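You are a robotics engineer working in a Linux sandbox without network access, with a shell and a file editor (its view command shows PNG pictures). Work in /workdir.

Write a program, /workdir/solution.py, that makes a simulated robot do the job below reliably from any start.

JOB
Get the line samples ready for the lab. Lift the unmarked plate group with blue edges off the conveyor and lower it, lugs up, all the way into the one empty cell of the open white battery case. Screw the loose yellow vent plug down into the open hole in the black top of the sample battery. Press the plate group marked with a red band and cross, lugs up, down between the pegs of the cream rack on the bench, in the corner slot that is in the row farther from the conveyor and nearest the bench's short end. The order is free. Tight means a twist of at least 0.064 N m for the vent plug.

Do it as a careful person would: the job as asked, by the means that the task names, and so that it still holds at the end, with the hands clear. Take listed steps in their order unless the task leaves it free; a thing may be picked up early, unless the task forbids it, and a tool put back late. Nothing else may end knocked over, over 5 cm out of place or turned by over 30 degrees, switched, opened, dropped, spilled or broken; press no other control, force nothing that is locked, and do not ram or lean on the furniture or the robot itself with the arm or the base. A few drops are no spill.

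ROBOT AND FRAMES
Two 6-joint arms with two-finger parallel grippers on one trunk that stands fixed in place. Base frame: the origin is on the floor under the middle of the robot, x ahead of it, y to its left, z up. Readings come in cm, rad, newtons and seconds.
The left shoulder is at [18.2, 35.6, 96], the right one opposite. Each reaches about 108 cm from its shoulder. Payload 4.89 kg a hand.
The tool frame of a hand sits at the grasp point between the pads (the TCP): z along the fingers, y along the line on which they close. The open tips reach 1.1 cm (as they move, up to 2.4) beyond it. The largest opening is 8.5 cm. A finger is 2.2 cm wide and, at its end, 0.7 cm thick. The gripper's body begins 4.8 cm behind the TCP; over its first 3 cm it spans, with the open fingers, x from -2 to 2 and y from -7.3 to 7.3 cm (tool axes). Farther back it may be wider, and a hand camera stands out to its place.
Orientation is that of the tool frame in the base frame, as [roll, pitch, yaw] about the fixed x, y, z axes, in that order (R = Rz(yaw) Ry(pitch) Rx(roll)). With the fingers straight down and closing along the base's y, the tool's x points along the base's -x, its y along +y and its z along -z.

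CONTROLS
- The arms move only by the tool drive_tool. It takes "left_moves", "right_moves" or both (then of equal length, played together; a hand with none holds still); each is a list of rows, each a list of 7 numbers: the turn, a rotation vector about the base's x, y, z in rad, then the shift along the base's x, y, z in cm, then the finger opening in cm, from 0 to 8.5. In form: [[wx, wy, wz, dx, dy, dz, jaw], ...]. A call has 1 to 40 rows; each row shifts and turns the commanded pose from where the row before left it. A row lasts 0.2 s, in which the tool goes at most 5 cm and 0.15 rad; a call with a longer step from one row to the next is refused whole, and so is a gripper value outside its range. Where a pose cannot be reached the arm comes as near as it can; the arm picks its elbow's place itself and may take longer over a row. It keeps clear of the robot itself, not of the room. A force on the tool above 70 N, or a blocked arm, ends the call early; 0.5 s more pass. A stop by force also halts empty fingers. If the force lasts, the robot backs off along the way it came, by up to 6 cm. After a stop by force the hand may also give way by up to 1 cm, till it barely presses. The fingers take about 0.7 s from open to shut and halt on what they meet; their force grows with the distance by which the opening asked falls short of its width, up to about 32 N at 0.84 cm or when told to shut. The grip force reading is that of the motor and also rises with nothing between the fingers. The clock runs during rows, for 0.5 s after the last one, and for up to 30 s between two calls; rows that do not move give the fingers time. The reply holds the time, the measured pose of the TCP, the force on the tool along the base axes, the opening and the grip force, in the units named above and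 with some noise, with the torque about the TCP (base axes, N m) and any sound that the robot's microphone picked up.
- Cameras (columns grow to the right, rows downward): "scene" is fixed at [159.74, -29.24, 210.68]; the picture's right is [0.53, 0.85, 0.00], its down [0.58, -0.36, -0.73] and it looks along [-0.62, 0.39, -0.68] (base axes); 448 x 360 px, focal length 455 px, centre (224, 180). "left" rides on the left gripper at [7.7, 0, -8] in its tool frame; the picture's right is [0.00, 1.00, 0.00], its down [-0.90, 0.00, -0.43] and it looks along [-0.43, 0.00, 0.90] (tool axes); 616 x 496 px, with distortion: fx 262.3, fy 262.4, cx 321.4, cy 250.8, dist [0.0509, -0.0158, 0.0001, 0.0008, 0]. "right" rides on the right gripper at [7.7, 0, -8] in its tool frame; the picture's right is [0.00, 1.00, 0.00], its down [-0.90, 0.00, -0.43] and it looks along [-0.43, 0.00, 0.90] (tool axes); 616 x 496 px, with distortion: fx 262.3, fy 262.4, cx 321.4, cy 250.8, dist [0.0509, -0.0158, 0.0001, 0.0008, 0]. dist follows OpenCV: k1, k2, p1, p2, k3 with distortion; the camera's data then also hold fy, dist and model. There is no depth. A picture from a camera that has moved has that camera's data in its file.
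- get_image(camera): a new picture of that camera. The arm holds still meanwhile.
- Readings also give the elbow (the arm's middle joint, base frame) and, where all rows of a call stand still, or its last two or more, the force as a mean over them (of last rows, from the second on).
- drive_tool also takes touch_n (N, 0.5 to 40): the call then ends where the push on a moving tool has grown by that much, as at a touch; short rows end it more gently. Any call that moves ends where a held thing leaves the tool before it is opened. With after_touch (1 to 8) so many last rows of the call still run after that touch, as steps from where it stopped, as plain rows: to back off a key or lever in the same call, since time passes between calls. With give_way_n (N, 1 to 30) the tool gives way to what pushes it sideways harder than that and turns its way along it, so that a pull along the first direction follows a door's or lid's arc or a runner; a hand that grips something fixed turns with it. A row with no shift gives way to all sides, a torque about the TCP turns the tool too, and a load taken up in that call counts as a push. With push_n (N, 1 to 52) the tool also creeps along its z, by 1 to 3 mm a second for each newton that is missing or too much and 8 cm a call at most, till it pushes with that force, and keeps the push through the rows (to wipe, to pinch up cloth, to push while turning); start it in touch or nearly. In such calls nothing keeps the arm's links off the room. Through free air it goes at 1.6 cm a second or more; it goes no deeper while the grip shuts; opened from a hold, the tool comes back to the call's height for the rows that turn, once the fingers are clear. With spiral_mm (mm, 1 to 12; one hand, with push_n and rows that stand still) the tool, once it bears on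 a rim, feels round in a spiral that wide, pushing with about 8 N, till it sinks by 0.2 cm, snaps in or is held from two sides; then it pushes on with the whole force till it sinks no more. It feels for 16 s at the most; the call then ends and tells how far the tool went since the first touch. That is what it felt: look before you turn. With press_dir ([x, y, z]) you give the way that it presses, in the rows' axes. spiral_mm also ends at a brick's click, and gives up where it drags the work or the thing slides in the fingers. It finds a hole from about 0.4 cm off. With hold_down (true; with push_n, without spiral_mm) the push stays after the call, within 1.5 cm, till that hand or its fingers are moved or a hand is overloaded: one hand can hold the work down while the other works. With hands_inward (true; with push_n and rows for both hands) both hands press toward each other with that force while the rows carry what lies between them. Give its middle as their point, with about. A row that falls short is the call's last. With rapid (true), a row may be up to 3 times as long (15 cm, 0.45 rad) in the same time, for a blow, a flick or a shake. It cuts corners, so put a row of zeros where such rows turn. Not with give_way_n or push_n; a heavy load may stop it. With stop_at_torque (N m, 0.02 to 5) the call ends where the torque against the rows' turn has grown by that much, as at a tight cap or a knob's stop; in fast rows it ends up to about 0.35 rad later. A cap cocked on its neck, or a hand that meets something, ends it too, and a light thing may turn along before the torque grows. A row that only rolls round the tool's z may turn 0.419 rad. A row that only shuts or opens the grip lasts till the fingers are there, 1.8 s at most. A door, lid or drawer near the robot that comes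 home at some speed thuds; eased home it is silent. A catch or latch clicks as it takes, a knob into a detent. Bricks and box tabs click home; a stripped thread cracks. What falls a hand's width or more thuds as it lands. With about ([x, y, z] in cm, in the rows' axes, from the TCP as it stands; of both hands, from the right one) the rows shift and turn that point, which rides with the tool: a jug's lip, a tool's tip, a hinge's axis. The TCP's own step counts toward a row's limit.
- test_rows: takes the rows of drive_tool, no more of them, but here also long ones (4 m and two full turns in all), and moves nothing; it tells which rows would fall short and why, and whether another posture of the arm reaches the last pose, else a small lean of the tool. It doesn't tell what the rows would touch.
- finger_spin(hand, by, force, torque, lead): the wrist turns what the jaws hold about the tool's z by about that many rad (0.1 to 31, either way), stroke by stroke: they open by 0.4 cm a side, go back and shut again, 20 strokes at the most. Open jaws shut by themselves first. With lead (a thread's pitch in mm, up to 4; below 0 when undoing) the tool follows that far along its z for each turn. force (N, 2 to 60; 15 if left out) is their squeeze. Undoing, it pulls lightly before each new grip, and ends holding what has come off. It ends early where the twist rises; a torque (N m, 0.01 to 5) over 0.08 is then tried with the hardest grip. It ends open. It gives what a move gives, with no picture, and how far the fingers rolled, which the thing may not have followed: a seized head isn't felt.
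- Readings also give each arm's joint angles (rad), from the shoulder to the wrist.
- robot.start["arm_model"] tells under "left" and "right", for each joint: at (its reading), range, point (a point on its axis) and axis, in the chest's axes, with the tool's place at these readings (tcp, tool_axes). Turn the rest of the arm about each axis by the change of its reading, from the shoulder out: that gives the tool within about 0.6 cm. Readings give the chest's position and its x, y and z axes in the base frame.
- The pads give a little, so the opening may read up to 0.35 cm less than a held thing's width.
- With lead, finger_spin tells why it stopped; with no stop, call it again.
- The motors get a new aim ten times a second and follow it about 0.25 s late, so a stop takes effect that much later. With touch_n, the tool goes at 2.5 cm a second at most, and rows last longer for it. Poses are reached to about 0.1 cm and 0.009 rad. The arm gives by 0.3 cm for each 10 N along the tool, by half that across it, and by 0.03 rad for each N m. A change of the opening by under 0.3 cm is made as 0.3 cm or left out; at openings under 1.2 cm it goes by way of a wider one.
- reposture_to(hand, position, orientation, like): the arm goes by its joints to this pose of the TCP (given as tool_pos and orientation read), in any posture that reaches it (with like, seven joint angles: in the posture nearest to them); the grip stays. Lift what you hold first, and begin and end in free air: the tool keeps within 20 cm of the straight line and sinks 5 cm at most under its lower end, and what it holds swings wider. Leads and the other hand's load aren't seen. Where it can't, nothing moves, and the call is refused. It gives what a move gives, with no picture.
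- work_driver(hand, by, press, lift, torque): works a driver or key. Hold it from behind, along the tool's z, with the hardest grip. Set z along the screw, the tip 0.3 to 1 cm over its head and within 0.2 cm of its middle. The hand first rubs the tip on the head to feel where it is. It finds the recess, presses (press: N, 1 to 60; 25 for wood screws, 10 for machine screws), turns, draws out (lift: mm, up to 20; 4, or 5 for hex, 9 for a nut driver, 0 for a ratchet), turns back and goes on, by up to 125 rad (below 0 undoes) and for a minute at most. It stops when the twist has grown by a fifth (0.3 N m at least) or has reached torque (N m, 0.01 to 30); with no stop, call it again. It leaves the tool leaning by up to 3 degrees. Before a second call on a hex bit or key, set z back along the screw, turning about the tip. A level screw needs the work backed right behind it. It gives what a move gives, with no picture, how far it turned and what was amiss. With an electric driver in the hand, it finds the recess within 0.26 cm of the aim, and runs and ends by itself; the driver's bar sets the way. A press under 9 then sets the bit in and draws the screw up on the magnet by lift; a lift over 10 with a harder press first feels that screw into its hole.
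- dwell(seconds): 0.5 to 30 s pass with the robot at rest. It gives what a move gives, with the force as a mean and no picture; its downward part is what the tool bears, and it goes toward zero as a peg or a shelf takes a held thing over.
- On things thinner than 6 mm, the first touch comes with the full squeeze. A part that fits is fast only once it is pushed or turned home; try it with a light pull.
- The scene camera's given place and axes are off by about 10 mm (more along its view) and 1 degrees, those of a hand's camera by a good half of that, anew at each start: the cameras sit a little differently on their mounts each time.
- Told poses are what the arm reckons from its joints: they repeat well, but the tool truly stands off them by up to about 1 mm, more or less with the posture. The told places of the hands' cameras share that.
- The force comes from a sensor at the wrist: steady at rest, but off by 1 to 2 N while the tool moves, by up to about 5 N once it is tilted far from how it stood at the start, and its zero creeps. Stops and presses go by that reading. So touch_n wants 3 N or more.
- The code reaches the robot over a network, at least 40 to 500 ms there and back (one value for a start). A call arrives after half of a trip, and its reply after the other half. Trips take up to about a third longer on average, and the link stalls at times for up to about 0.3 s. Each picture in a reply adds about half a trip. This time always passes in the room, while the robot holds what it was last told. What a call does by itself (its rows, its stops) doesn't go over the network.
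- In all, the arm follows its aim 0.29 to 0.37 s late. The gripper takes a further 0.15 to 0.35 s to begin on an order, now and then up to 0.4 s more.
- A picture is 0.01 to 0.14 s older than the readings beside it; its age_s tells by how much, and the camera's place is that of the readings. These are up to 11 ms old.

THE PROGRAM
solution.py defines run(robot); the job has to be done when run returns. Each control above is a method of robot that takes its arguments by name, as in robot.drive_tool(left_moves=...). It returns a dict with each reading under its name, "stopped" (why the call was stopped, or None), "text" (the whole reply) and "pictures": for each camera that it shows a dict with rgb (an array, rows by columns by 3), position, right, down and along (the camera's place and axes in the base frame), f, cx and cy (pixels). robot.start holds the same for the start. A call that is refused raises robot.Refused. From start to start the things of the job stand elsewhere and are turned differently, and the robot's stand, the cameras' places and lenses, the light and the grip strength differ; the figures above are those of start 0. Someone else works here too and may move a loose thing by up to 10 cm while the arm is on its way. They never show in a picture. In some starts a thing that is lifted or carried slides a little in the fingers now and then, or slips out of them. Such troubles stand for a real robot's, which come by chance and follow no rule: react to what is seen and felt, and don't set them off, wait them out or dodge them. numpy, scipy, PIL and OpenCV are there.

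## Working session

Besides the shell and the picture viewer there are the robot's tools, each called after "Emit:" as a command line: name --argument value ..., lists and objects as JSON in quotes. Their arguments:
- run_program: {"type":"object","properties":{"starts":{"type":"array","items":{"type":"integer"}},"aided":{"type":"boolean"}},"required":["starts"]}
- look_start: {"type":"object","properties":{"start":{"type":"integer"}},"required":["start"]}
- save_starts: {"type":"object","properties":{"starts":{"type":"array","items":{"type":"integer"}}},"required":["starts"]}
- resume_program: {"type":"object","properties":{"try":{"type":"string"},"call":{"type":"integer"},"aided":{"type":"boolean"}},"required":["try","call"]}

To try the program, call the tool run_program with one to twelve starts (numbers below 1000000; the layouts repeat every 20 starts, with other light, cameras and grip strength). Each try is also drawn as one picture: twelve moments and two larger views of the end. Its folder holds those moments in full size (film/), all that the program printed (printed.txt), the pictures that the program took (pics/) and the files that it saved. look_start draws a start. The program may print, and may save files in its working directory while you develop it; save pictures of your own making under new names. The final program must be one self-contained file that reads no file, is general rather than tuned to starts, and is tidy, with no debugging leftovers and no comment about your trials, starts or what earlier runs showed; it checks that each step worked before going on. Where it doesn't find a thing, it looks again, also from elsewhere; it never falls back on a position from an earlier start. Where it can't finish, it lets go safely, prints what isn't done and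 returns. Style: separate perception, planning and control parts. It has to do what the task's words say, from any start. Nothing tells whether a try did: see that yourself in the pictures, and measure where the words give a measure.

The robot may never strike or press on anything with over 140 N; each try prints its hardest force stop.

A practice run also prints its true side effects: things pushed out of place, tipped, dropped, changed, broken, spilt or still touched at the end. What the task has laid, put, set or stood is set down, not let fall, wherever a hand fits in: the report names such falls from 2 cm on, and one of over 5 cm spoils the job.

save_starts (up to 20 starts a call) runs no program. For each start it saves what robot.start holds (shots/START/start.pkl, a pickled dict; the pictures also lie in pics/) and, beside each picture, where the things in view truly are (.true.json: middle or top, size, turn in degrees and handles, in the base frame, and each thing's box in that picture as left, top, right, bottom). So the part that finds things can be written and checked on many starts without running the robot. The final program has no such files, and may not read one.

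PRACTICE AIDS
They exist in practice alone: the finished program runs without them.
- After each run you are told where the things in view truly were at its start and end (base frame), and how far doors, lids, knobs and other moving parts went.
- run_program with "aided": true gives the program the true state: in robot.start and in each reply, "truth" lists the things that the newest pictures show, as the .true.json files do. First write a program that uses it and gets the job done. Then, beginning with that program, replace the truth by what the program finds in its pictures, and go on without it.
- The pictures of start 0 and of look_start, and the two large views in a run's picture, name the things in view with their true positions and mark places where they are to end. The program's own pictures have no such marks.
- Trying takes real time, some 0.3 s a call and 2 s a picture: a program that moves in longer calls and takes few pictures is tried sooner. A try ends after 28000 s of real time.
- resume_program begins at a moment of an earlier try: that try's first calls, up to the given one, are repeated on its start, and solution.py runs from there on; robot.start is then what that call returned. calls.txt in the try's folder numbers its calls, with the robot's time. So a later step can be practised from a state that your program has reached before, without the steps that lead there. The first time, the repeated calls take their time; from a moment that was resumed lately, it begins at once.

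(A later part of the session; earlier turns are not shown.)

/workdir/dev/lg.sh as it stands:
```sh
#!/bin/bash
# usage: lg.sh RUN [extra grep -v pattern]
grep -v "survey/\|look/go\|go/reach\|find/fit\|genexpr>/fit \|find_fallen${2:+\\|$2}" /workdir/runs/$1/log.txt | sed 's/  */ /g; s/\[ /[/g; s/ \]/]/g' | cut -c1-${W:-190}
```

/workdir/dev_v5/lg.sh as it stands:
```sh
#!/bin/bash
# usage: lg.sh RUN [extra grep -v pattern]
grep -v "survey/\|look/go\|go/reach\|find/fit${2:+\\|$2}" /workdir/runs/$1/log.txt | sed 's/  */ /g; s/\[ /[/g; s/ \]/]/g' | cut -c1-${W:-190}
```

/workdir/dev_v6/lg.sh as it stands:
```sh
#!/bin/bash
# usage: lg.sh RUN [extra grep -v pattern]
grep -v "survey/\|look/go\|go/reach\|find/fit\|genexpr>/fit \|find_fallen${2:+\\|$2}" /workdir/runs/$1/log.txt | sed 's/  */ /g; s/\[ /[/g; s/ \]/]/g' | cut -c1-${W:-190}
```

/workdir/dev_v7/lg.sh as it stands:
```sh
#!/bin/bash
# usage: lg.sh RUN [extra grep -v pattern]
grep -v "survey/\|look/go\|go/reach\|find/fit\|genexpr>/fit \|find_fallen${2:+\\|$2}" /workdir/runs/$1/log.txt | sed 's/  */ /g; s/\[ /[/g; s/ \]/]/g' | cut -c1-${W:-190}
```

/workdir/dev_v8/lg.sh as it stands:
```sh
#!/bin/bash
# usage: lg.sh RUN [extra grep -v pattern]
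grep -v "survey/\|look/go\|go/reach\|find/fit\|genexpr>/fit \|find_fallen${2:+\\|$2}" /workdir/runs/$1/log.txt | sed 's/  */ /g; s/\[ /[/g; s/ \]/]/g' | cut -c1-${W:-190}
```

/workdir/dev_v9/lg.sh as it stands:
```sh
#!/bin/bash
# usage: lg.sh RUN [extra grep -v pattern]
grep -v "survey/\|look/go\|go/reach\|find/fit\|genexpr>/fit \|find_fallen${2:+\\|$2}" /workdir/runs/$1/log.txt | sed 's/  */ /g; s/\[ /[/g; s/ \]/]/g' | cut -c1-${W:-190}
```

```bash
cd /workdir; cat dev/s5b_job.py | head -300
```

```text
# ======================================================================================================
# The job
# ======================================================================================================

ROUNDS, TRIES = 3, 4
TIGHT = 0.064               # N m
FEELS = sorted(itertools.product((0, 0.3, -0.3, 0.6, -0.6), (0, 0.3, -0.3)), key=np.linalg.norm)[:11]


class Step:
    """One of the three parts of the job: work on it, make sure that it is done, and try again if it is not."""
    title, hand, kind = '', 'right', None
    bulk, landing_force = np.zeros((0, 4)), 4.0

    def __init__(self, place):
        self.place, self.arm = place, place.arms[self.hand]
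        self.grip = None
        self.hold = None            # how the thing sits in the hand
        self.way_up = []            # the poses by which it was lifted
        self.way_back = None        # a free pose that the hand can go straight back to from a tight place

    def complete(self):
        for _ in range(TRIES):
            try:
                self.work()
                self.check()
                return True
            except Trouble as trouble:
                print(f'Trying to {self.title}: {trouble}.')
                self.recover()
                if isinstance(trouble, DeadEnd):
                    break
        return False

    def recover(self):
        """Gets the hand clear. What it still holds is set down, what it has lost is looked for."""
        with attempting(f'put the {self.kind.name} back'):
            self.arm.grip(self.arm.jaw)
            if self.laden():
                self.back_off()
                self.put_back()
        with attempting('get the hand clear'):
            if self.laden():
                self.arm.meets(-30 * UP, 8, 0.5)
            foot = self.held()[0] if self.hold else None
            self.let_go()
            if foot is not None:
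                self.arm.move(plan_lift(self.hand, self.arm.pose, 7), 2.0)
                self.place.trace(self.hand, self.kind, foot)

    def held(self):
        """The held thing's foot and axes."""
        return self.hold.seen_from(*self.arm.frame)

    def laden(self):
        return self.hold is not None and self.arm.gap > 0.5

    def check_hold(self):
        if not self.arm.holds(self.grip.width):
            raise Trouble(f'the {self.kind.name} is not in the fingers, which are {self.arm.gap:.1f} cm apart')

    def obstacles(self):
        return self.place.obstacles(self.hand, self.kind)

    def prepare(self):
        """Finds the thing and plans for it. If it stands or lies so that there is no plan, it is first shifted."""
        for _ in range(6):
            thing, _ = self.place.locate(self.hand, self.kind)
            if plan := self.plan_for(thing):
                return plan
            if not (move := self.plan_shift(thing)):
                break
            self.shift(move)
        raise DeadEnd(f'no grip reaches the {self.kind.name} as it stands or lies')

    def good_places(self, headings):
        """Free places on the bench from which there is a plan."""
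        points = self.place.open_places(self.kind)
        boxes = [Box(point, heading, self.kind.size) for point in points for heading in headings]
        return [box for box in boxes if box.shifted(UP).clearance(self.obstacles()) > 1.4 and self.plan_for(box)]

    def shift(self, move):
        self.take(move, 5)
        end = move.path[-1] if move.path else move.grip.pose(self.hand, move.target)
        if move.path:
            self.hold, self.way_back = None, None
            self.arm.move(move.path, 0.7, touch_n=30)
        else:
            self.grip = replace(self.grip, width=max(self.arm.gap, 1.0))
            self.lift(move.thing.bottom + 5)
            self.carry(end.shifted(5 * UP))
            self.arm.meets(-6 * UP, self.landing_force)
        self.place.note(self.kind, move.target.shifted(at_height(self.arm.pose.point - end.point, 0)))
        self.way_back = plan_lift(self.hand, self.arm.pose, 5)[-1]
        self.let_go()

    def take(self, move, height):
        """Closes the hand on the thing, after a last look at it from `height` above."""
        self.grip, pose = move.grip, move.grip.pose(self.hand, move.thing)
        hover = plan_lift(self.hand, pose, height)[-1]
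        self.place.open(self.hand, self.grip.opening)
        self.place.go(self.hand, hover, tolerance=0.2)
        self.place.confirm(self.kind, [self.place.picture(self.hand)])
        self.way_back = hover
        if self.arm.meets(pose.point - self.arm.pose.point, 6, 1.0):
            raise Trouble(f'the fingers met something on their way to the {self.kind.name}')
        self.arm.grip(0)
        self.hold, self.way_up = self.grip.hold, [pose]

    def lift(self, foot_z):
        """Lifts the thing until its foot, even if it swings down, is at `foot_z`."""
        hanging_z = self.arm.pose.point[2] - np.linalg.norm(self.hold.point)
        path = plan_lift(self.hand, self.way_up[0], max(3.0, foot_z - hanging_z))
        load = np.c_[self.hold.point + self.bulk[:, :3] @ self.hold.axes.T, self.bulk[:, 3]]
        self.place.shapes[self.hand] = np.vstack([hand_spheres(self.grip.width), load])
        self.way_up, self.way_back = self.way_up + path, None
        self.arm.move(path, 1.0)
        self.check_hold()

    def carry(self, goal):
        self.place.go(self.hand, goal, 2.5, 0.25, self.kind)
        self.check_hold()

    def put_back(self):
        self.carry(self.way_up[-1])
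        self.way_back = self.way_up[-1]
        if not self.arm.move(self.way_up[::-1], 0.5, touch_n=10):
            self.arm.meets(-0.5 * UP, 6)
        self.let_go()

    def let_go(self, widest=WIDE):
        self.place.open(self.hand, min(widest, self.grip.opening if self.grip else 8.5))
        self.arm.grip(self.arm.jaw)
        self.hold = None
        self.back_off()

    def back_off(self):
        goal, self.way_back = self.way_back, None
        if goal:
            self.arm.move([goal], 1.2)

    def feel_top(self, hand, point, heading, tilt, force, above=2.5):
        """Presses on a point with the shut fingers; returns how much higher than that it was met."""
        arm, pose = self.place.arms[hand], lug_pose(point, heading, tilt, 0.0, 0.0)
        self.place.open(hand, 0.0)
        self.place.go(hand, pose.shifted(above * UP), tolerance=0.15)
        arm.meets(-(above + 1.8) * UP, force, 0.2)
        excess = arm.pose.point[2] - pose.point[2]
        arm.shift(2.5 * UP)
        return excess


class GroupStep(Step):
    held_model, bulk, landing_force = None, GROUP_SPHERES, 12.0

    def plan_shift(self, group):
        """Sets the group down in a good place. If its faces cannot be gripped, it is moved by a lug or pushed."""
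        obstacles, places = self.obstacles(), self.good_places(range(0, 360, 45))

        def by_grip(box):
            return (plan_transfer(self.hand, FALLEN_GROUP_GRIPS, both_ways(box), places, obstacles)
                    or box.tilt > 12 and plan_stand_up(self.hand, box, obstacles))

        move = by_grip(group)
        if move or min(group.foot[2], group.middle[2] - 4) > BENCH_Z + 2.5:
            return move
        if group.tilt > 12:
            return plan_push(self.hand, group, obstacles, by_grip)
        return plan_pull(self.hand, group, self.place.open_places(self.kind)[0], obstacles)

    def held_box(self):
        return Box.of(*self.held(), WITH_LUGS)

    def over(self, pocket, z):
        return self.hold.pose_for(self.hand, replace(pocket, foot=at_height(pocket.foot, z)))

    def side_views(self):
        """Pictures of the hanging group, taken by the other hand."""
        second = other(self.hand)
        self.place.open(second, 8.5)
        views = self.place.look(second, self.held()[0] + UP, 26, 25, (-10, 25), self.place.screens(self.kind))
        self.check_hold()
        return views

    def fit_held(self, views):
        """Of the places that the group may have slid or swung to, the one at which most of its edges agree."""
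        tcp, tool_axes = self.arm.frame
        holds = [(tcp - slide * UP, tool_axes) for slide in range(5)]
        holds += [(tcp, tool_axes @ pitched(0, swing)) for swing in (-42, -28, -14, 14, 28, 42)]
        fits = [fit_edges(views, self.held_model, *self.grip.hold.seen_from(*frame), [1.2, 0.2, 0.8, 0, 7, 0])
                for frame in holds]
        return max(fits, key=lambda fit: (fit.score - 0.3) * fit.samples)

    def correct_hold(self, fit):
        """The group may have slid or turned between the fingers."""
        if fit.samples < 20 or fit.score < 0.3:
            raise Trouble(f'the {self.kind.name} does not show in the hand as it should')
        self.hold = Hold.of(fit.point, fit.axes, *self.arm.frame)


class RackRedGroup(GroupStep):
    title = 'press the red-marked plate group into the rack'
    kind, held_model = RED_GROUP, RED_GROUP_MODEL + BLUE_GROUP_MODEL
    slot, pressed = None, False

    def find_slot(self):
        """The rack is screwed to the bench, so one close look at it is enough."""
        place = self.place
        if place.conveyor is None:
            place.locate('left', BLUE_GROUP)
        rack, _ = place.locate('right', PEG_RACK, lambda box: rack_slot(box, place.conveyor).foot)
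        return rack_slot(rack, place.conveyor)

    def plan_for(self, group):
        return plan_transfer('right', BENCH_GRIPS, both_ways(group), both_ways(self.slot), self.obstacles())

    def work(self):
        if self.pressed:
            return
        self.slot = self.slot or self.find_slot()
        move = self.prepare()
        self.take(move, 8)
        self.lift(move.thing.bottom + 4)
        self.carry(self.over(move.target, PEG_Z + 4))
        self.press_in(move.target)
        self.place.note(RED_GROUP, move.target)
        self.way_back = self.arm.pose.shifted(8 * UP)
        self.let_go(6.0)
        self.pressed = True

    def measure_hold(self):
        """Where the hand's own camera shows too little of the group, the second hand helps."""
        fit = self.fit_held([self.place.picture('right')])
        if fit.samples < 120 or fit.score < 0.6:
            fit = self.fit_held(self.side_views() + [self.place.picture('right')])
            self.place.park('left')
        self.correct_hold(fit)

    def press_in(self, slot):
        """Presses the group down between the pegs. If it only bears on them, it is lifted and tried a little aside."""
        def seated():
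            return self.held()[0][2] < (slot.foot[2] + PEG_Z) / 2 - 0.2

        for x, y in FEELS[:5]:
            self.measure_hold()
            self.way_back = self.over(slot, PEG_Z + 4)
            self.arm.reach([self.over(replace(slot, foot=slot.point(x, y)), PEG_Z + 2.5)], 1.0)
            stopped = self.arm.shift((slot.foot[2] - self.held()[0][2] - 1.5) * UP, 0.5, touch_n=20)
            self.check_hold()
            if not (stopped and seated()):
                self.measure_hold()
            if seated():
                return
            self.arm.shift((PEG_Z + 3 - self.held()[0][2]) * UP)
            self.check_hold()
        raise Trouble('the group does not go down between the pegs')

    def check(self):
        place, slot = self.place, self.slot
        views = place.look('right', slot.point(0, 0, 2), 27, 0, (-30, 40), place.screens())
        fit = fit_edges(views, RED_GROUP_MODEL, slot.foot, slot.axes, [0.8, 0.8, 1.5, 0, 0, 0])
        self.pressed = RED_GROUP.convincing(fit) and np.linalg.norm(fit.point - slot.foot) < 0.6
        if not self.pressed:
            place.trace('right', RED_GROUP, slot.point(0, 0, RACK[2]))
            raise Trouble('the group does not show at the bottom of its slot')


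class LoadBlueGroup(GroupStep):
    title = 'lower the blue-edged plate group into the case'
    hand, kind, held_model = 'left', BLUE_GROUP, BLUE_GROUP_MODEL
    cell_x = None

    def cell(self, case):
        foot = case.point(self.cell_x, 0, CASE_FLOOR)
        return min(both_ways(Box(foot, case.heading + 90, WITH_LUGS)),
                   key=lambda way: abs(wrap(way.heading - bearing(foot - arm_base('left')))))

    def cell_is_empty(self):
        case, views = self.place.locate('left', OPEN_CASE)
        empty = empty_cells(views, case)
        if len(empty) > 1 or not empty and self.cell_x is None:
            self.place.survey('left', [OPEN_CASE])
            raise Trouble(f'the case shows {len(empty)} empty cells')
        if empty:
            self.cell_x = empty[0]
        return bool(empty)

    def work(self):
        place = self.place
        seen_outside = self.cell_x is not None and BLUE_GROUP in place.places
        if seen_outside:
            place.locate('left', OPEN_CASE)
        elif not self.cell_is_empty():
            return
        self.take(self.prepare(), 5)
        self.lift(RIM_Z + 4)
        self.carry(self.over(self.cell(place.places[OPEN_CASE]), RIM_Z + 4))
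        cell = self.line_up()
        self.enter(cell)
        pose = self.arm.pose
```

```bash
cd /workdir; cat dev/s5b_job.py | sed -n 301,520p; cat dev/dbg.py
```

```text
        lowest = pose.point[2] - tip_reach(GROUP[1]) * cosd(pose.tilt) - 1.1 * sind(pose.tilt)
        if self.arm.meets((RIM_Z + 0.6 - lowest) * UP, 10, 0.5):
            raise Trouble('the group sticks in the cell')
        self.hand_over(cell)

    def check(self):
        """The cell has to show plates, and the lug has to be felt as low as it is with the group on the floor."""
        place = self.place
        if self.cell_is_empty():
            raise Trouble('the cell is still empty')
        place.park('left')
        cell = self.cell(place.places[OPEN_CASE])
        heading, tilt = plan_lug_grip('right', cell, cell.foot[2], 5.5, place.obstacles('right', OPEN_CASE))
        excess = self.feel_top('right', cell.point(LUG_X, 0, WITH_LUGS[2]), heading, tilt, 10, 4.5)
        if abs(excess) > 0.5:
            raise Trouble(f'the lug of the group in the case stands {excess:.1f} cm too high')

    def plan_for(self, group):
        return plan_belt_grip('left', group, self.place.conveyor, self.obstacles())

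    def plan_shift(self, group):
        conveyor = self.place.conveyor
        if group.tilt < 25 and abs((group.foot - conveyor.foot) @ direction(conveyor.heading)) < 12:
            return plan_drag('left', group, conveyor, self.obstacles())
        return super().plan_shift(group)

    def line_up(self):
        """The second hand looks at the hanging group and the case together; returns the cell as it sees it."""
        views = self.side_views()
        self.correct_hold(self.fit_held(views + [self.place.picture('left')]))
        return self.cell(self.place.confirm(OPEN_CASE, views, [self.held_box()]))

    def enter(self, cell):
        """Feels the foot of the group in past the rim of the cell, a little aside if it bears on the rim."""
        self.way_back = self.over(cell, RIM_Z + 3)
        for x, y in FEELS:
            aim = self.over(replace(cell, foot=cell.point(x, y)), RIM_Z - 2)
            self.arm.reach([replace(aim, point=at_height(aim.point, self.arm.pose.point[2]))], 1.0)
            if not self.arm.meets((aim.point[2] - self.arm.pose.point[2]) * UP, 3.5):
                return
            self.arm.shift(UP)
            self.check_hold()
        raise Trouble('the group does not go into the cell')

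    def hand_over(self, cell):
        """The fingers that hold the faces do not fit into the cell, so the second hand lowers the group by a lug."""
        second = self.place.arms['right']
        height = self.take_lug(cell)
        self.way_back = self.arm.pose.drawn_back(8)
        self.place.note(BLUE_GROUP, None)
        self.let_go(5.5)
        second.shift(-0.25 * direction(cell.heading) - 1.0 * UP, 0.4)
        second.shift((0.3 - height) * UP, 0.4, touch_n=14)
        self.free_second_hand()

    def take_lug(self, cell):
        """The second hand feels for the top of the free lug and grips it; returns how high the group hangs."""
        place, second = self.place, self.place.arms['right']
        place.shapes['left'] = hand_spheres(GROUP[1])
        group = replace(cell, foot=at_height(cell.foot, self.held()[0][2]))
        obstacles = place.obstacles('right', OPEN_CASE, BLUE_GROUP)
        heading, tilt = plan_lug_grip('right', group, cell.foot[2], 3.5, obstacles)
        lug = group.point(LUG_X, 0, WITH_LUGS[2])
        for _ in range(3):
            lug = lug + self.feel_top('right', lug, heading, tilt, 3) * UP
            self.check_hold()
            grip = lug_pose(lug, heading, tilt, LUG_DEPTH)
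            place.open('right', LUG_OPEN)
            second.reach([grip.shifted(2 * UP)], 1.0)
            if not second.meets(grip.point - second.pose.point, 5, 0.4):
                second.grip(0)
                if second.holds(LUG_WIDTH):
                    return lug[2] - WITH_LUGS[2] - cell.foot[2]
            self.free_second_hand()
        raise Trouble('the second hand gets no hold of the lug')

    def free_second_hand(self):
        second = self.place.arms['right']
        if second.pose.point[2] < RIM_Z + 8:
            self.place.open('right', LUG_WIDTH + 0.5)
            second.grip(second.jaw)
            second.shift(4 * UP)

    def recover(self):
        with attempting('get the second hand clear'):
            self.free_second_hand()
            self.place.park('right')
        super().recover()


class ScrewInPlug(Step):
    title = 'screw the vent plug into the sample battery'
    kind = LOOSE_PLUG
    vent, plan, twist = None, None, 0.0

    def hole_is_open(self):
        battery, views = self.place.locate('right', SAMPLE_BATTERY)
        vents = open_vents(views, battery)
        if len(vents) > 1 or not vents and self.plan is None:
            raise Trouble(f'the battery shows {len(vents)} open holes')
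        if vents:
            self.vent, self.twist = vents[0], 0.0
        return bool(vents)

    def hole(self):
        return self.place.places[SAMPLE_BATTERY].point(self.vent, VENT_Y, BATTERY[2])

    def work(self):
        if self.hole_is_open():
            self.bring()
        elif self.twist < TIGHT:
            self.return_to_plug()
        if self.twist < TIGHT:
            self.screw()

    def check(self):
        """The hole has to show a plug, and its top has to be felt as low as those of the other plugs."""
        if self.hole_is_open():
            raise Trouble('the hole is still open')
        excess = self.feel_plug(self.vent)
        if excess > 0.1:
            excess -= self.feel_plug(self.vent - np.sign(self.vent) * PITCH)
        if excess > 0.1:
            self.twist = 0.0
            raise Trouble(f'the plug stands {excess:.1f} cm too high')
        print(f'The vent plug is down to within {abs(excess):.2f} cm and has taken a twist of {self.twist:.2f} N m.')

    def feel_plug(self, vent):
        top = self.place.places[SAMPLE_BATTERY].point(vent, VENT_Y, BATTERY[2] + PLUG_HEIGHT)
        return self.feel_top('right', top, (self.plan.first + self.plan.last) / 2, self.plan.tilt, 4)

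    def obstacles(self):
        lid = battery_parts(self.place.places[SAMPLE_BATTERY], self.vent)
        return self.place.obstacles('right', LOOSE_PLUG, SAMPLE_BATTERY) + lid

    def plan_for(self, plug):
        return plan_plug('right', plug, self.hole(), self.obstacles())

    def plan_shift(self, plug):
        return plan_plug_shift('right', plug, self.good_places([0]), self.obstacles())

    def shift(self, move):
        """On its side the plug's ends look much alike, but it is known which way round it was laid down."""
        super().shift(move)
        self.place.trace('right', LOOSE_PLUG, move.target.foot)
        plug = self.place.places.get(LOOSE_PLUG)
        if plug and abs(plug.tilt - 90) < 45 and plug.axes[:, 2] @ move.target.axes[:, 2] < -0.2:
            self.place.note(LOOSE_PLUG, plug.end_for_end)

    def bring(self):
        """Picks the plug up and sets it on the neck of its hole."""
        place, arm = self.place, self.arm
        self.plan = self.prepare()
        self.take(self.plan.pick, 6)
        self.check_hold()
        self.lift(self.hole()[2] + 3.5)
        seated = self.hold.pose_for('right', Box(self.hole(), self.plan.first, self.kind.size))
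        self.carry(seated.shifted(3.5 * UP))
        place.confirm(SAMPLE_BATTERY, [place.picture('right')])
        self.way_back = seated.shifted(4 * UP)
        arm.reach([seated.shifted(1.8 * UP)], 1.0, 0.08)
        if not arm.meets(-3.0 * UP, 4, 0.15):
            raise Trouble('the plug met no neck')
        self.hold = None
        place.note(LOOSE_PLUG, None)

    def return_to_plug(self):
        """Brings the open fingers round the plug that already sits on its neck."""
        grip = plug_pose(self.hole() + PLUG_TRAVEL * UP, self.plan.first, self.plan.tilt)
        self.place.note(LOOSE_PLUG, None)
        self.place.open('right', PLUG_OPEN)
        self.place.go('right', grip.shifted(3 * UP), tolerance=0.1)
        self.way_back = self.arm.pose
        if self.arm.meets(-3 * UP, 5):
            raise Trouble('the fingers met something on their way round the plug')
        self.arm.grip(0)

    def screw(self):
        """Turns stroke by stroke until the plug stands against the fingers with more than the twist asked for."""
        arm, axis, span, firm_strokes = self.arm, self.hole(), self.plan.first - self.plan.last, 0
        level = plug_pose(axis + PLUG_TRAVEL * UP, 0, self.plan.tilt).point[2]
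        squeeze = 2 * PLUG_RADIUS - 0.2 - 0.84 * min(1.0, 24 / float(arm.reading('gripper_force')))
        if arm.pose.point[2] < level - 0.15:        # finger tips that rub on the lid would feign a twist
            arm.grip(PLUG_OPEN)
            arm.shift((level - arm.pose.point[2]) * UP)
        shares = np.linspace(0, 1, int(span / 4) + 2)
        points, axes = stacked([arm.pose.turned_about(axis, -span * share) for share in shares])
        for _ in range(int(900 / span)):
            arm.grip(squeeze)
            self.check_hold()
            arm.follow(points, axes)
            loaded, lever = arm.load, arm.frame[0] - axis
            arm.grip(PLUG_OPEN)
            force, torque = loaded - arm.load
            twist = torque[2] + np.cross(lever, force)[2] / 100
            firm_strokes = firm_strokes + 1 if twist > 1.4 * TIGHT else 0
            if firm_strokes == 2:
                self.twist, self.way_back = twist, arm.pose.shifted(4 * UP)
                self.let_go()
                return
            too_high = max(0.0, arm.pose.point[2] - level - 0.1)
            arm.follow(points[::-1] - np.outer(too_high * shares, UP), axes[::-1])
        raise Trouble('the plug does not come tight')

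    def let_go(self, widest=PLUG_OPEN):
        super().let_go(widest)


def run(robot):
    place = Workplace(robot)
    for hand in ('right', 'left'):
        with attempting('look over the room'):
            place.survey(hand, IN_SIGHT[hand])
    undone = [step(place) for step in (ScrewInPlug, RackRedGroup, LoadBlueGroup)]
    for _ in range(ROUNDS):
        undone = [step for step in undone if not step.complete()]
    for hand in PARKED:
        with attempting(f'draw the {hand} hand back'):
            place.park(hand)
    print(f'Not done: {"; ".join(step.title for step in undone)}.' if undone else 'The job is done.')


import pickle,builtins,time,sys,traceback
np.set_printoptions(precision=2,suppress=True,linewidth=200)
_log=open("log.txt","w"); _shots=[]; _truth={}; _st={}
def log(*a,**k): builtins.print(*a,**k,file=_log,flush=True)
def print(*a): builtins.print(*a); log('PRINT',*a)
def _who(): return '/'.join([f.name for f in traceback.extract_stack() if f.name not in('_who','_run_code','_run_module_as_main','follow','complete','call','_call','drive','<module>','run','_run','do','_pic','_fit','<lambda>','<listcomp>')][-3:])
_c=Arm.call
def _call(a,control,**arguments):
    _c(a,control,**arguments)
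    t=a.readings; h=a.hand; P=a.pose; _st['n']=_st.get('n',0)+1
    o={k:v for k,v in arguments.items() if not k.endswith('moves') and k not in('hand','seconds')}
    s=t['stopped'] or ''; s='TOUCH' if 'as was asked' in s else s[:90]
    log('#%d %.0f'%(_st['n'],t['clock']),h[0],_who(),P.point,'%.0f/%.1f'%(P.heading,P.tilt),'F',np.round(t[h+'_contact_force'],1),'T',np.array(t[h+'_ft_torque']),'g',t[h+'_finger_gap'],t[h+'_gripper_force'],o or '',s,*[l for l in t['text'].split('\n') if not l.startswith(('left','right','clock','chest','stopped'))])
Arm.call=_call
def _pic(self,hand):
    r=self.robot.get_image(camera=hand); _st['n']=_st.get('n',0)+1; v=View(r['pictures'][hand],self.arms[hand].gap); v.mount(self.cameras[hand].error)
    p=dict(r['pictures'][hand]); p['rgb']=cv2.imencode('.png',np.asarray(p['rgb']))[1]
    for t in r.get('truth',[]): _truth[t['name']]=t
    _st['truth']=r.get('truth',[]); v.index=len(_shots)
    _shots.append(dict(name=_who(),hand=hand,pic=p,truth=r.get('truth',[]),gap=self.arms[hand].gap,frames={h:a.frame for h,a in self.arms.items()},error=self.cameras[hand].error))
    return v
Workplace.picture=_pic
_f=fit_edges; _fits=[]
def fit_edges(views,model,point,axes,spans,screens=(),**k):
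    f=_f(views,model,point,axes,spans,screens,**k); w=_who()
    _fits.append(dict(who=w,views=[v.index for v in views],point=point,axes=axes,spans=spans,fit=(f.point,f.axes,f.score)))
    if 'find' not in w or f.score>.3:
        near=[t for t in list(_st['truth'])+list(_truth.values()) if 'foot_top_z' in t and 'white' not in t['name']]
        c=lambda t:f.point+f.axes[:,2]*t['size'][2]/2
        t=min(near,key=lambda t:np.linalg.norm(t['centre']-c(t))+(t not in _st['truth'])*.5,default=None)
        e='' if t is None or np.linalg.norm(t['centre']-c(t))>3 else 'ERR %s %s %.1f tilt %s'%(t['name'][:9],(c(t)-t['centre'])@f.axes,wrap(bearing(f.axes[:,0])-t['yaw'],90),t['tilt'])
        log('  fit',w.replace('/fit_edges',''),[v.index for v in views],f.point,'%.1f pitch %.1f'%(bearing(f.axes[:,0]),np.degrees(-f.axes[2,0])),'moved',(f.point-point)@f.axes,'%.2f/%.2f/%d'%(f.score,f.weakest,f.samples),e)
    return f
_r=run
def run(robot):
    try: _r(robot)
    except Exception: log(traceback.format_exc()); raise
    finally: pickle.dump((_shots,_fits),open('shots.pkl','wb'))
_ct=cell_texture
def cell_texture(*a):
    t=_ct(*a); log('   tex %.3f'%t,end=''); return t
```

```bash
cd /workdir; W=230 dev/lg.sh 046_start179 | head -90; ls runs/046_start179; cat runs/046_start179/printed.txt
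```

```text
 fit refit/fit [12, 13] [84.05 -27.84 90.] 131.6 pitch -0.0 moved [-0. -0.16 0.] 0.51/0.47/394 
 fit refit/fit [14, 15] [59.48 -1.46 90.] 0.0 pitch -0.0 moved [-0.02 0.02 0.] 0.91/0.91/48 
 fit confirm/fit [16] [59.41 -1.5 90.] 0.0 pitch -0.0 moved [-0.07 -0.04 0.] 0.93/0.93/24 
#38 79 r take/meets/shift [59.43 -1.48 92.7] 57/9.7 F [0.6 0.4 0.1] T [-0.07 0.09 -0.03] g 4.74 0.1 {'touch_n': 6} 
#39 81 r bring/take/grip [59.42 -1.48 92.69] 57/9.7 F [0.5 0.6 -0.1] T [-0.09 0.08 -0.03] g 2.66 44.3 
#40 86 r bring/lift/move [59.49 -1.45 113.68] 57/10.1 F [0.4 0.6 -0.6] T [-0.07 0.03 -0.04] g 2.66 43.7 
PRINT Trying to screw the vent plug into the sample battery: the right hand stopped in row 8 (right hand): the held thing left the tool; the commanded pose is now the measured one.
#42 90 r recover/grip [71.85 -16.44 114.3] 47/10.2 F [0. 1. 0.4] T [-0.17 0.02 -0.02] g 0.0 28.6 heard: thud, thud, thud, thud
#43 93 r let_go/let_go/grip [71.85 -16.44 114.3] 47/10.2 F [-0.1 0.8 0.3] T [-0.13 0. -0.02] g 3.66 0.0 
#44 94 r recover/move [71.83 -16.44 121.3] 47/10.3 F [0.5 0.8 -0.6] T [-0.11 0.04 -0.02] g 3.66 0.0 
 fit refit/fit [22, 23] [84.05 -27.87 90.] 131.6 pitch -0.0 moved [-0.02 0.02 0.] 0.53/0.38/373 
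PRINT Trying to screw the vent plug into the sample battery: the loose vent plug was not found.
#107 227 r recover/grip [50.27 -20.61 128.93] -120/-10.1 F [0.4 0.2 -0.1] T [-0.03 0.08 -0.02] g 8.47 0.0 
#108 230 r let_go/let_go/grip [50.26 -20.61 128.93] -120/-10.1 F [0.5 0.3 -0.1] T [-0.03 0.08 -0.03] g 3.74 0.1 
 fit refit/fit [48, 49] [94.39 1.48 90.] 45.4 pitch -0.0 moved [-0.08 0.2 0.] 0.52/0.41/280 
 fit refit/fit [50, 51] [39.97 6.77 90.] 45.4 pitch -0.0 moved [0.02 0.12 0.] 0.72/0.60/282 
 fit confirm/fit [52] [39.86 6.79 90.] 45.7 pitch -0.0 moved [-0.07 0.09 0.] 0.70/0.62/136 
#119 250 r take/meets/shift [40.19 7. 100.98] 45/20.2 F [0.7 0.7 0.4] T [-0.12 0.13 0.] g 7.03 0.1 {'touch_n': 6} 
#120 252 r work/take/grip [40.2 6.99 100.99] 45/20.2 F [-2.4 2. 0.9] T [-0.14 0.1 -0.07] g 3.96 43.3 
#121 254 r work/lift/move [40.2 6.97 104.96] 45/19.9 F [0.6 0.9 -12.5] T [-0.1 0.05 -0.05] g 3.96 43.7 
 fit measure_hold/fit_held [53] [78.56 1.42 99.27] 45.0 pitch 4.3 moved [-0.85 -0.07 -0.55] 0.78/0.62/207 
 fit measure_hold/fit_held [53] [78.56 1.43 99.27] 45.0 pitch 4.3 moved [-0.93 -0.06 0.45] 0.78/0.62/207 
 fit measure_hold/fit_held [53] [78.53 1.4 98.31] 45.0 pitch 4.0 moved [-0.96 -0.06 0.49] 0.66/0.00/218 
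 fit measure_hold/fit_held [53] [78.42 1.29 96.55] 45.0 pitch 4.0 moved [-1.06 -0.06 -0.28] 0.54/0.00/223 
 fit measure_hold/fit_held [53] [78.38 1.24 95.02] 45.0 pitch 4.0 moved [-1.09 -0.07 -0.81] 0.47/0.00/244 
 fit measure_hold/fit_held [53] [84.94 7.89 103.89] 44.9 pitch -43.8 moved [1.66 0. 0.42] 0.33/0.22/26 
 fit measure_hold/fit_held [53] [83.85 6.58 100.67] 45.0 pitch -28.7 moved [1.02 -0.16 -0.82] 0.29/0.27/164 
 fit measure_hold/fit_held [53] [79.01 1.98 99.5] 45.0 pitch -0.6 moved [-2.86 0.01 -0.47] 0.46/0.37/190 
 fit measure_hold/fit_held [53] [78.64 1.51 101.25] 45.0 pitch 4.3 moved [1.79 -0.06 1.23] 0.78/0.66/168 
 fit measure_hold/fit_held [53] [78.18 1.1 99.73] 45.1 pitch 14.9 moved [3.99 -0.02 -0.44] 0.32/0.20/157 
 fit measure_hold/fit_held [53] [75.95 -1.21 100.62] 45.1 pitch 32.3 moved [3.44 -0.08 -0.3] 0.20/0.08/122 
#126 263 r press_in/reach/move [79.35 2.36 109.6] 46/24.3 F [0.8 1. -12.3] T [-0.08 0.08 -0.04] g 3.89 43.3 
#127 268 r work/press_in/shift [79.38 2.3 101.98] 46/24.1 F [-0.8 0.7 -5.9] T [-0.43 0.55 -0.11] g 3.89 43.2 {'touch_n': 20} TOUCH
#128 271 r work/let_go/grip [79.41 2.28 101.91] 46/24.1 F [0.9 1.2 -0.4] T [-0.11 0.14 -0.03] g 6.07 0.0 
#129 273 r let_go/back_off/move [79.32 2.3 109.94] 46/24.2 F [0.8 1.3 -0.2] T [-0.15 0.15 -0.04] g 6.07 0.1 
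 fit check [54, 55] [79.13 1.93 90.57] 45.4 pitch -0.0 moved [-0.15 -0.08 -0.23] 0.73/0.62/305 
 fit refit/fit [56, 57] [66.04 22.99 90.] 45.0 pitch -0.0 moved [0. 0.02 0.] 0.88/0.87/530 
 fit refit/fit [58, 59] [103.96 57.66 92.] 45.5 pitch -0.0 moved [-0.08 0.06 0.] 0.82/0.82/317 
 fit confirm/fit [60] [103.96 57.63 92.] 45.2 pitch -0.0 moved [-0.02 -0.02 0.] 0.82/0.78/95 
#145 299 l take/meets/shift [103.26 56.88 104.77] 46/49.7 F [-1.8 0.8 -0.7] T [-0.01 -0.12 -0.21] g 7.03 0.2 {'touch_n': 6} 
#146 301 l work/take/grip [103.25 56.88 104.76] 46/49.8 F [-2. 0.5 -0.7] T [0.02 -0.1 -0.2] g 3.81 43.2 
#147 308 l work/lift/move [99.85 53.43 122.73] 46/49.8 F [-1.7 0.5 -13.6] T [-0.01 -0.06 -0.25] g 3.81 43.2 
 fit line_up/fit_held [61, 62, 63] [67.68 24.59 109.64] -44.9 pitch -0.5 moved [-0. 0.01 -0.43] 0.69/0.65/334 
 fit line_up/fit_held [61, 62, 63] [67.68 24.59 109.64] -44.9 pitch -0.5 moved [0. 0.01 0.57] 0.69/0.65/335 
 fit line_up/fit_held [61, 62, 63] [67.68 24.59 108.74] -44.9 pitch -0.5 moved [0. 0.01 0.67] 0.59/0.53/332 
 fit line_up/fit_held [61, 62, 63] [67.68 24.59 108.07] -44.9 pitch -0.5 moved [0. 0.01 1.] 0.56/0.49/343 
 fit line_up/fit_held [61, 62, 63] [67.75 24.52 105.87] -44.9 pitch -0.8 moved [0.09 0.01 -0.2] 0.47/0.40/343 
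 fit line_up/fit_held [61, 62, 63] [73.43 18.98 112.88] -44.9 pitch -28.3 moved [-0.75 0.1 -0.98] 0.18/0.13/356 
 fit line_up/fit_held [61, 62, 63] [72.24 20.21 112.29] -44.9 pitch -17.4 moved [0.53 0.12 0.03] 0.21/0.17/347 
 fit line_up/fit_held [61, 62, 63] [67.72 24.56 109.61] -44.9 pitch -1.1 moved [-3.02 0.02 -1.06] 0.68/0.63/339 
 fit line_up/fit_held [61, 62, 63] [67.59 24.67 109.66] -44.9 pitch 0.7 moved [2.99 0.01 -0.48] 0.64/0.59/335 
 fit line_up/fit_held [61, 62, 63] [66.51 25.8 110.16] -44.9 pitch 14.5 moved [4.48 0.04 0.28] 0.28/0.20/325 
 fit line_up/fit_held [61, 62, 63] [62.32 30.05 112.63] -44.9 pitch 38.2 moved [0.8 0.09 0.8] 0.13/0.12/319 
 fit confirm/fit [61, 62] [66.19 22.81 90.] 44.7 pitch -0.0 moved [-0.02 -0.22 0.] 0.81/0.77/325 
#154 320 l enter/reach/move [67.09 25.11 122.83] -45/49.8 F [-0.5 0.1 -14.3] T [-0.08 -0.16 0.03] g 3.81 43.3 
#155 324 l enter/meets/shift [67.05 25.11 118.76] -45/50.0 F [0.2 0.4 -12.3] T [-0.17 -0.18 0.03] g 3.81 42.7 {'touch_n': 3.5} TOUCH
#156 325 l enter/meets/shift [67.05 25.1 118.76] -45/50.0 F [0.5 0.4 -11.9] T [-0.11 -0.14 0.03] g 3.81 43.4 {'touch_n': 3.5} TOUCH
#157 326 l work/enter/shift [67.1 25.06 119.73] -45/49.7 F [-0.4 0.1 -14.6] T [-0.11 -0.15 0.07] g 3.81 43.3 
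#158 327 l enter/reach/move [67.26 25.4 119.73] -45/49.7 F [0.1 -0.1 -14.1] T [-0.04 -0.11 0.04] g 3.81 43.3 
#159 329 l enter/meets/shift [67.21 25.4 118.76] -45/49.8 F [0.6 -0.2 -11.6] T [0. -0.16 0.01] g 3.81 43.1 {'touch_n': 3.5} TOUCH
#160 330 l enter/meets/shift [67.23 25.38 118.76] -45/49.8 F [0.6 0.1 -12.5] T [-0.02 -0.11 0.] g 3.81 43.6 {'touch_n': 3.5} TOUCH
#161 331 l work/enter/shift [67.24 25.37 119.72] -45/49.7 F [0.5 0.3 -14.6] T [-0.09 -0.07 -0.03] g 3.81 43.2 
#162 332 l enter/reach/move [66.94 24.94 119.71] -45/49.8 F [0. 0.8 -14.6] T [-0.18 -0.1 -0.03] g 3.81 42.9 
#163 333 l enter/meets/shift [66.87 25. 119.11] -45/50.0 F [0.1 1.9 -4.6] T [0.07 0.09 -0.12] g 3.81 43.0 {'touch_n': 3.5} TOUCH
#164 334 l enter/meets/shift [66.86 25.01 119.11] -45/50.0 F [0.9 -0.3 -11.3] T [-0.16 -0.38 0.05] g 3.81 42.7 {'touch_n': 3.5} TOUCH
#165 336 l work/enter/shift [66.93 24.98 120.05] -45/49.7 F [-0.1 0.4 -14.5] T [-0.13 -0.12 -0.02] g 3.81 42.6 
#166 336 l enter/reach/move [67.26 24.91 120.03] -46/49.9 F [-0.2 0.2 -14.3] T [-0.1 -0.14 0.02] g 3.81 43.1 
#167 338 l enter/meets/shift [67.28 24.93 119.11] -46/50.0 F [0.3 0.4 -12.7] T [-0.13 -0.13 0.03] g 3.81 42.8 {'touch_n': 3.5} TOUCH
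#168 339 l enter/meets/shift [67.26 24.93 119.11] -46/50.0 F [0.9 0. -12.4] T [-0.14 -0.18 0.04] g 3.81 43.1 {'touch_n': 3.5} TOUCH
#169 340 l work/enter/shift [67.23 24.92 120.06] -46/49.7 F [0.1 0.4 -14.8] T [-0.13 -0.13 -0.03] g 3.81 42.7 
#170 341 l enter/reach/move [66.94 25.26 120.08] -45/50.0 F [0.3 0.1 -14.3] T [-0.04 -0.05 -0.02] g 3.81 43.2 
#171 342 l enter/reach/move [66.84 25.4 120.04] -45/49.5 F [0.6 0.1 -13.8] T [-0.03 -0.05 0.] g 3.81 42.7 
#172 345 l enter/meets/shift [66.81 25.37 117.18] -45/49.5 F [0.1 0.3 -13.4] T [0.02 -0.03 0.03] g 3.81 42.6 {'touch_n': 3.5} 
#173 349 l work/meets/shift [66.77 25.39 108.84] -45/49.6 F [0.4 -0.2 -13.6] T [0.02 -0.03 0.04] g 3.81 43.0 {'touch_n': 10} 
#175 355 r feel_top/meets/shift [70.51 20.92 113.25] 45/24.8 F [0.7 1.2 0.] T [-0.15 0.09 -0.04] g 0.0 35.5 {'touch_n': 3} TOUCH
#176 356 r feel_top/meets/shift [70.45 20.9 113.1] 45/24.8 F [0.6 0.5 0.5] T [-0.09 0.12 0.] g 0.0 35.0 {'touch_n': 3} TOUCH
#177 358 r feel_top/meets/shift [70.46 20.88 112.99] 45/24.7 F [0. 0.7 0.9] T [-0.11 0.1 -0.01] g 0.0 35.3 {'touch_n': 3} TOUCH
#178 359 r take_lug/feel_top/shift [70.44 20.9 115.51] 45/24.8 F [0.4 1.4 -0.5] T [-0.13 0.05 -0.09] g 0.0 35.3 
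#179 361 r take_lug/reach/move [70.46 20.82 113.97] 45/25.2 F [0.4 1.3 -0.1] T [-0.17 0.06 -0.05] g 3.0 0.1 
#180 363 r take_lug/meets/shift [70.36 20.9 111.87] 45/25.2 F [0.5 1. 0.] T [-0.13 0.1 -0.03] g 3.0 0.0 {'touch_n': 5} 
#181 365 r hand_over/take_lug/grip [70.21 21.02 111.84] 45/25.2 F [-1.5 3.4 0.2] T [-0.21 0.15 -0.04] g 1.18 43.9 
#182 367 l hand_over/let_go/grip [66.76 25.33 108.58] -45/49.0 F [0.7 0.2 -2.2] T [-0.19 -0.11 -0.04] g 5.55 0.0 
#183 369 l let_go/back_off/move [62.45 29.56 113.83] -45/49.0 F [0.1 0.5 -2.6] T [-0.19 -0.22 -0.02] g 5.55 0.1 
#184 370 r work/hand_over/shift [70.22 21.15 110.45] 45/25.1 F [0.1 2.8 -6.5] T [-0.26 0.1 0.05] g 1.18 43.7 
#185 374 r work/hand_over/shift [70.13 21.19 106.91] 45/25.6 F [-0.3 3.7 5.1] T [-0.21 0.18 -0.02] g 1.18 44.1 {'touch_n': 14} 
#186 376 r hand_over/free_second_hand/grip [70.02 21.3 106.92] 45/25.5 F [-2.5 3.9 -1.] T [-0.1 0.17 0.02] g 1.59 0.1 
#187 378 r hand_over/free_second_hand/shift [70.14 21.09 110.36] 44/25.0 F [0.7 1.3 -0.6] T [-0.12 0.07 -0.06] g 1.66 0.1 
 fit refit/fit [64, 65] [66.03 22.97 90.] 45.0 pitch -0.0 moved [-0.02 0. 0.] 0.88/0.84/521 
#196 402 r feel_top/meets/shift [70.39 21.09 108.04] 45/20.1 F [0.6 1.1 0.9] T [-0.08 0.09 -0.02] g 0.0 35.1 {'touch_n': 10} TOUCH
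#197 404 r feel_top/meets/shift [70.39 21.07 108.03] 45/20.4 F [0.4 0.9 1.3] T [-0.09 0.09 -0.01] g 0.0 33.5 {'touch_n': 10} TOUCH
calls.txt
film
film.png
log.txt
pics
printed.txt
shots.pkl
solution.py
Trying to screw the vent plug into the sample battery: the right hand stopped in row 8 (right hand): the held thing left the tool; the commanded pose is now the measured one.
Trying to screw the vent plug into the sample battery: the loose vent plug was not found.
Trying to screw the vent plug into the sample battery: the right hand stopped in row 4 (right hand): the force on the tool passed its limit at 70 N (the readings are from after the stop); the commanded pose is now the measured one.
Trying to screw the vent plug into the sample battery: the loose vent plug was not found.
Trying to screw the vent plug into the sample battery: the loose vent plug was not found.
Not done: screw the vent plug into the sample battery.
```

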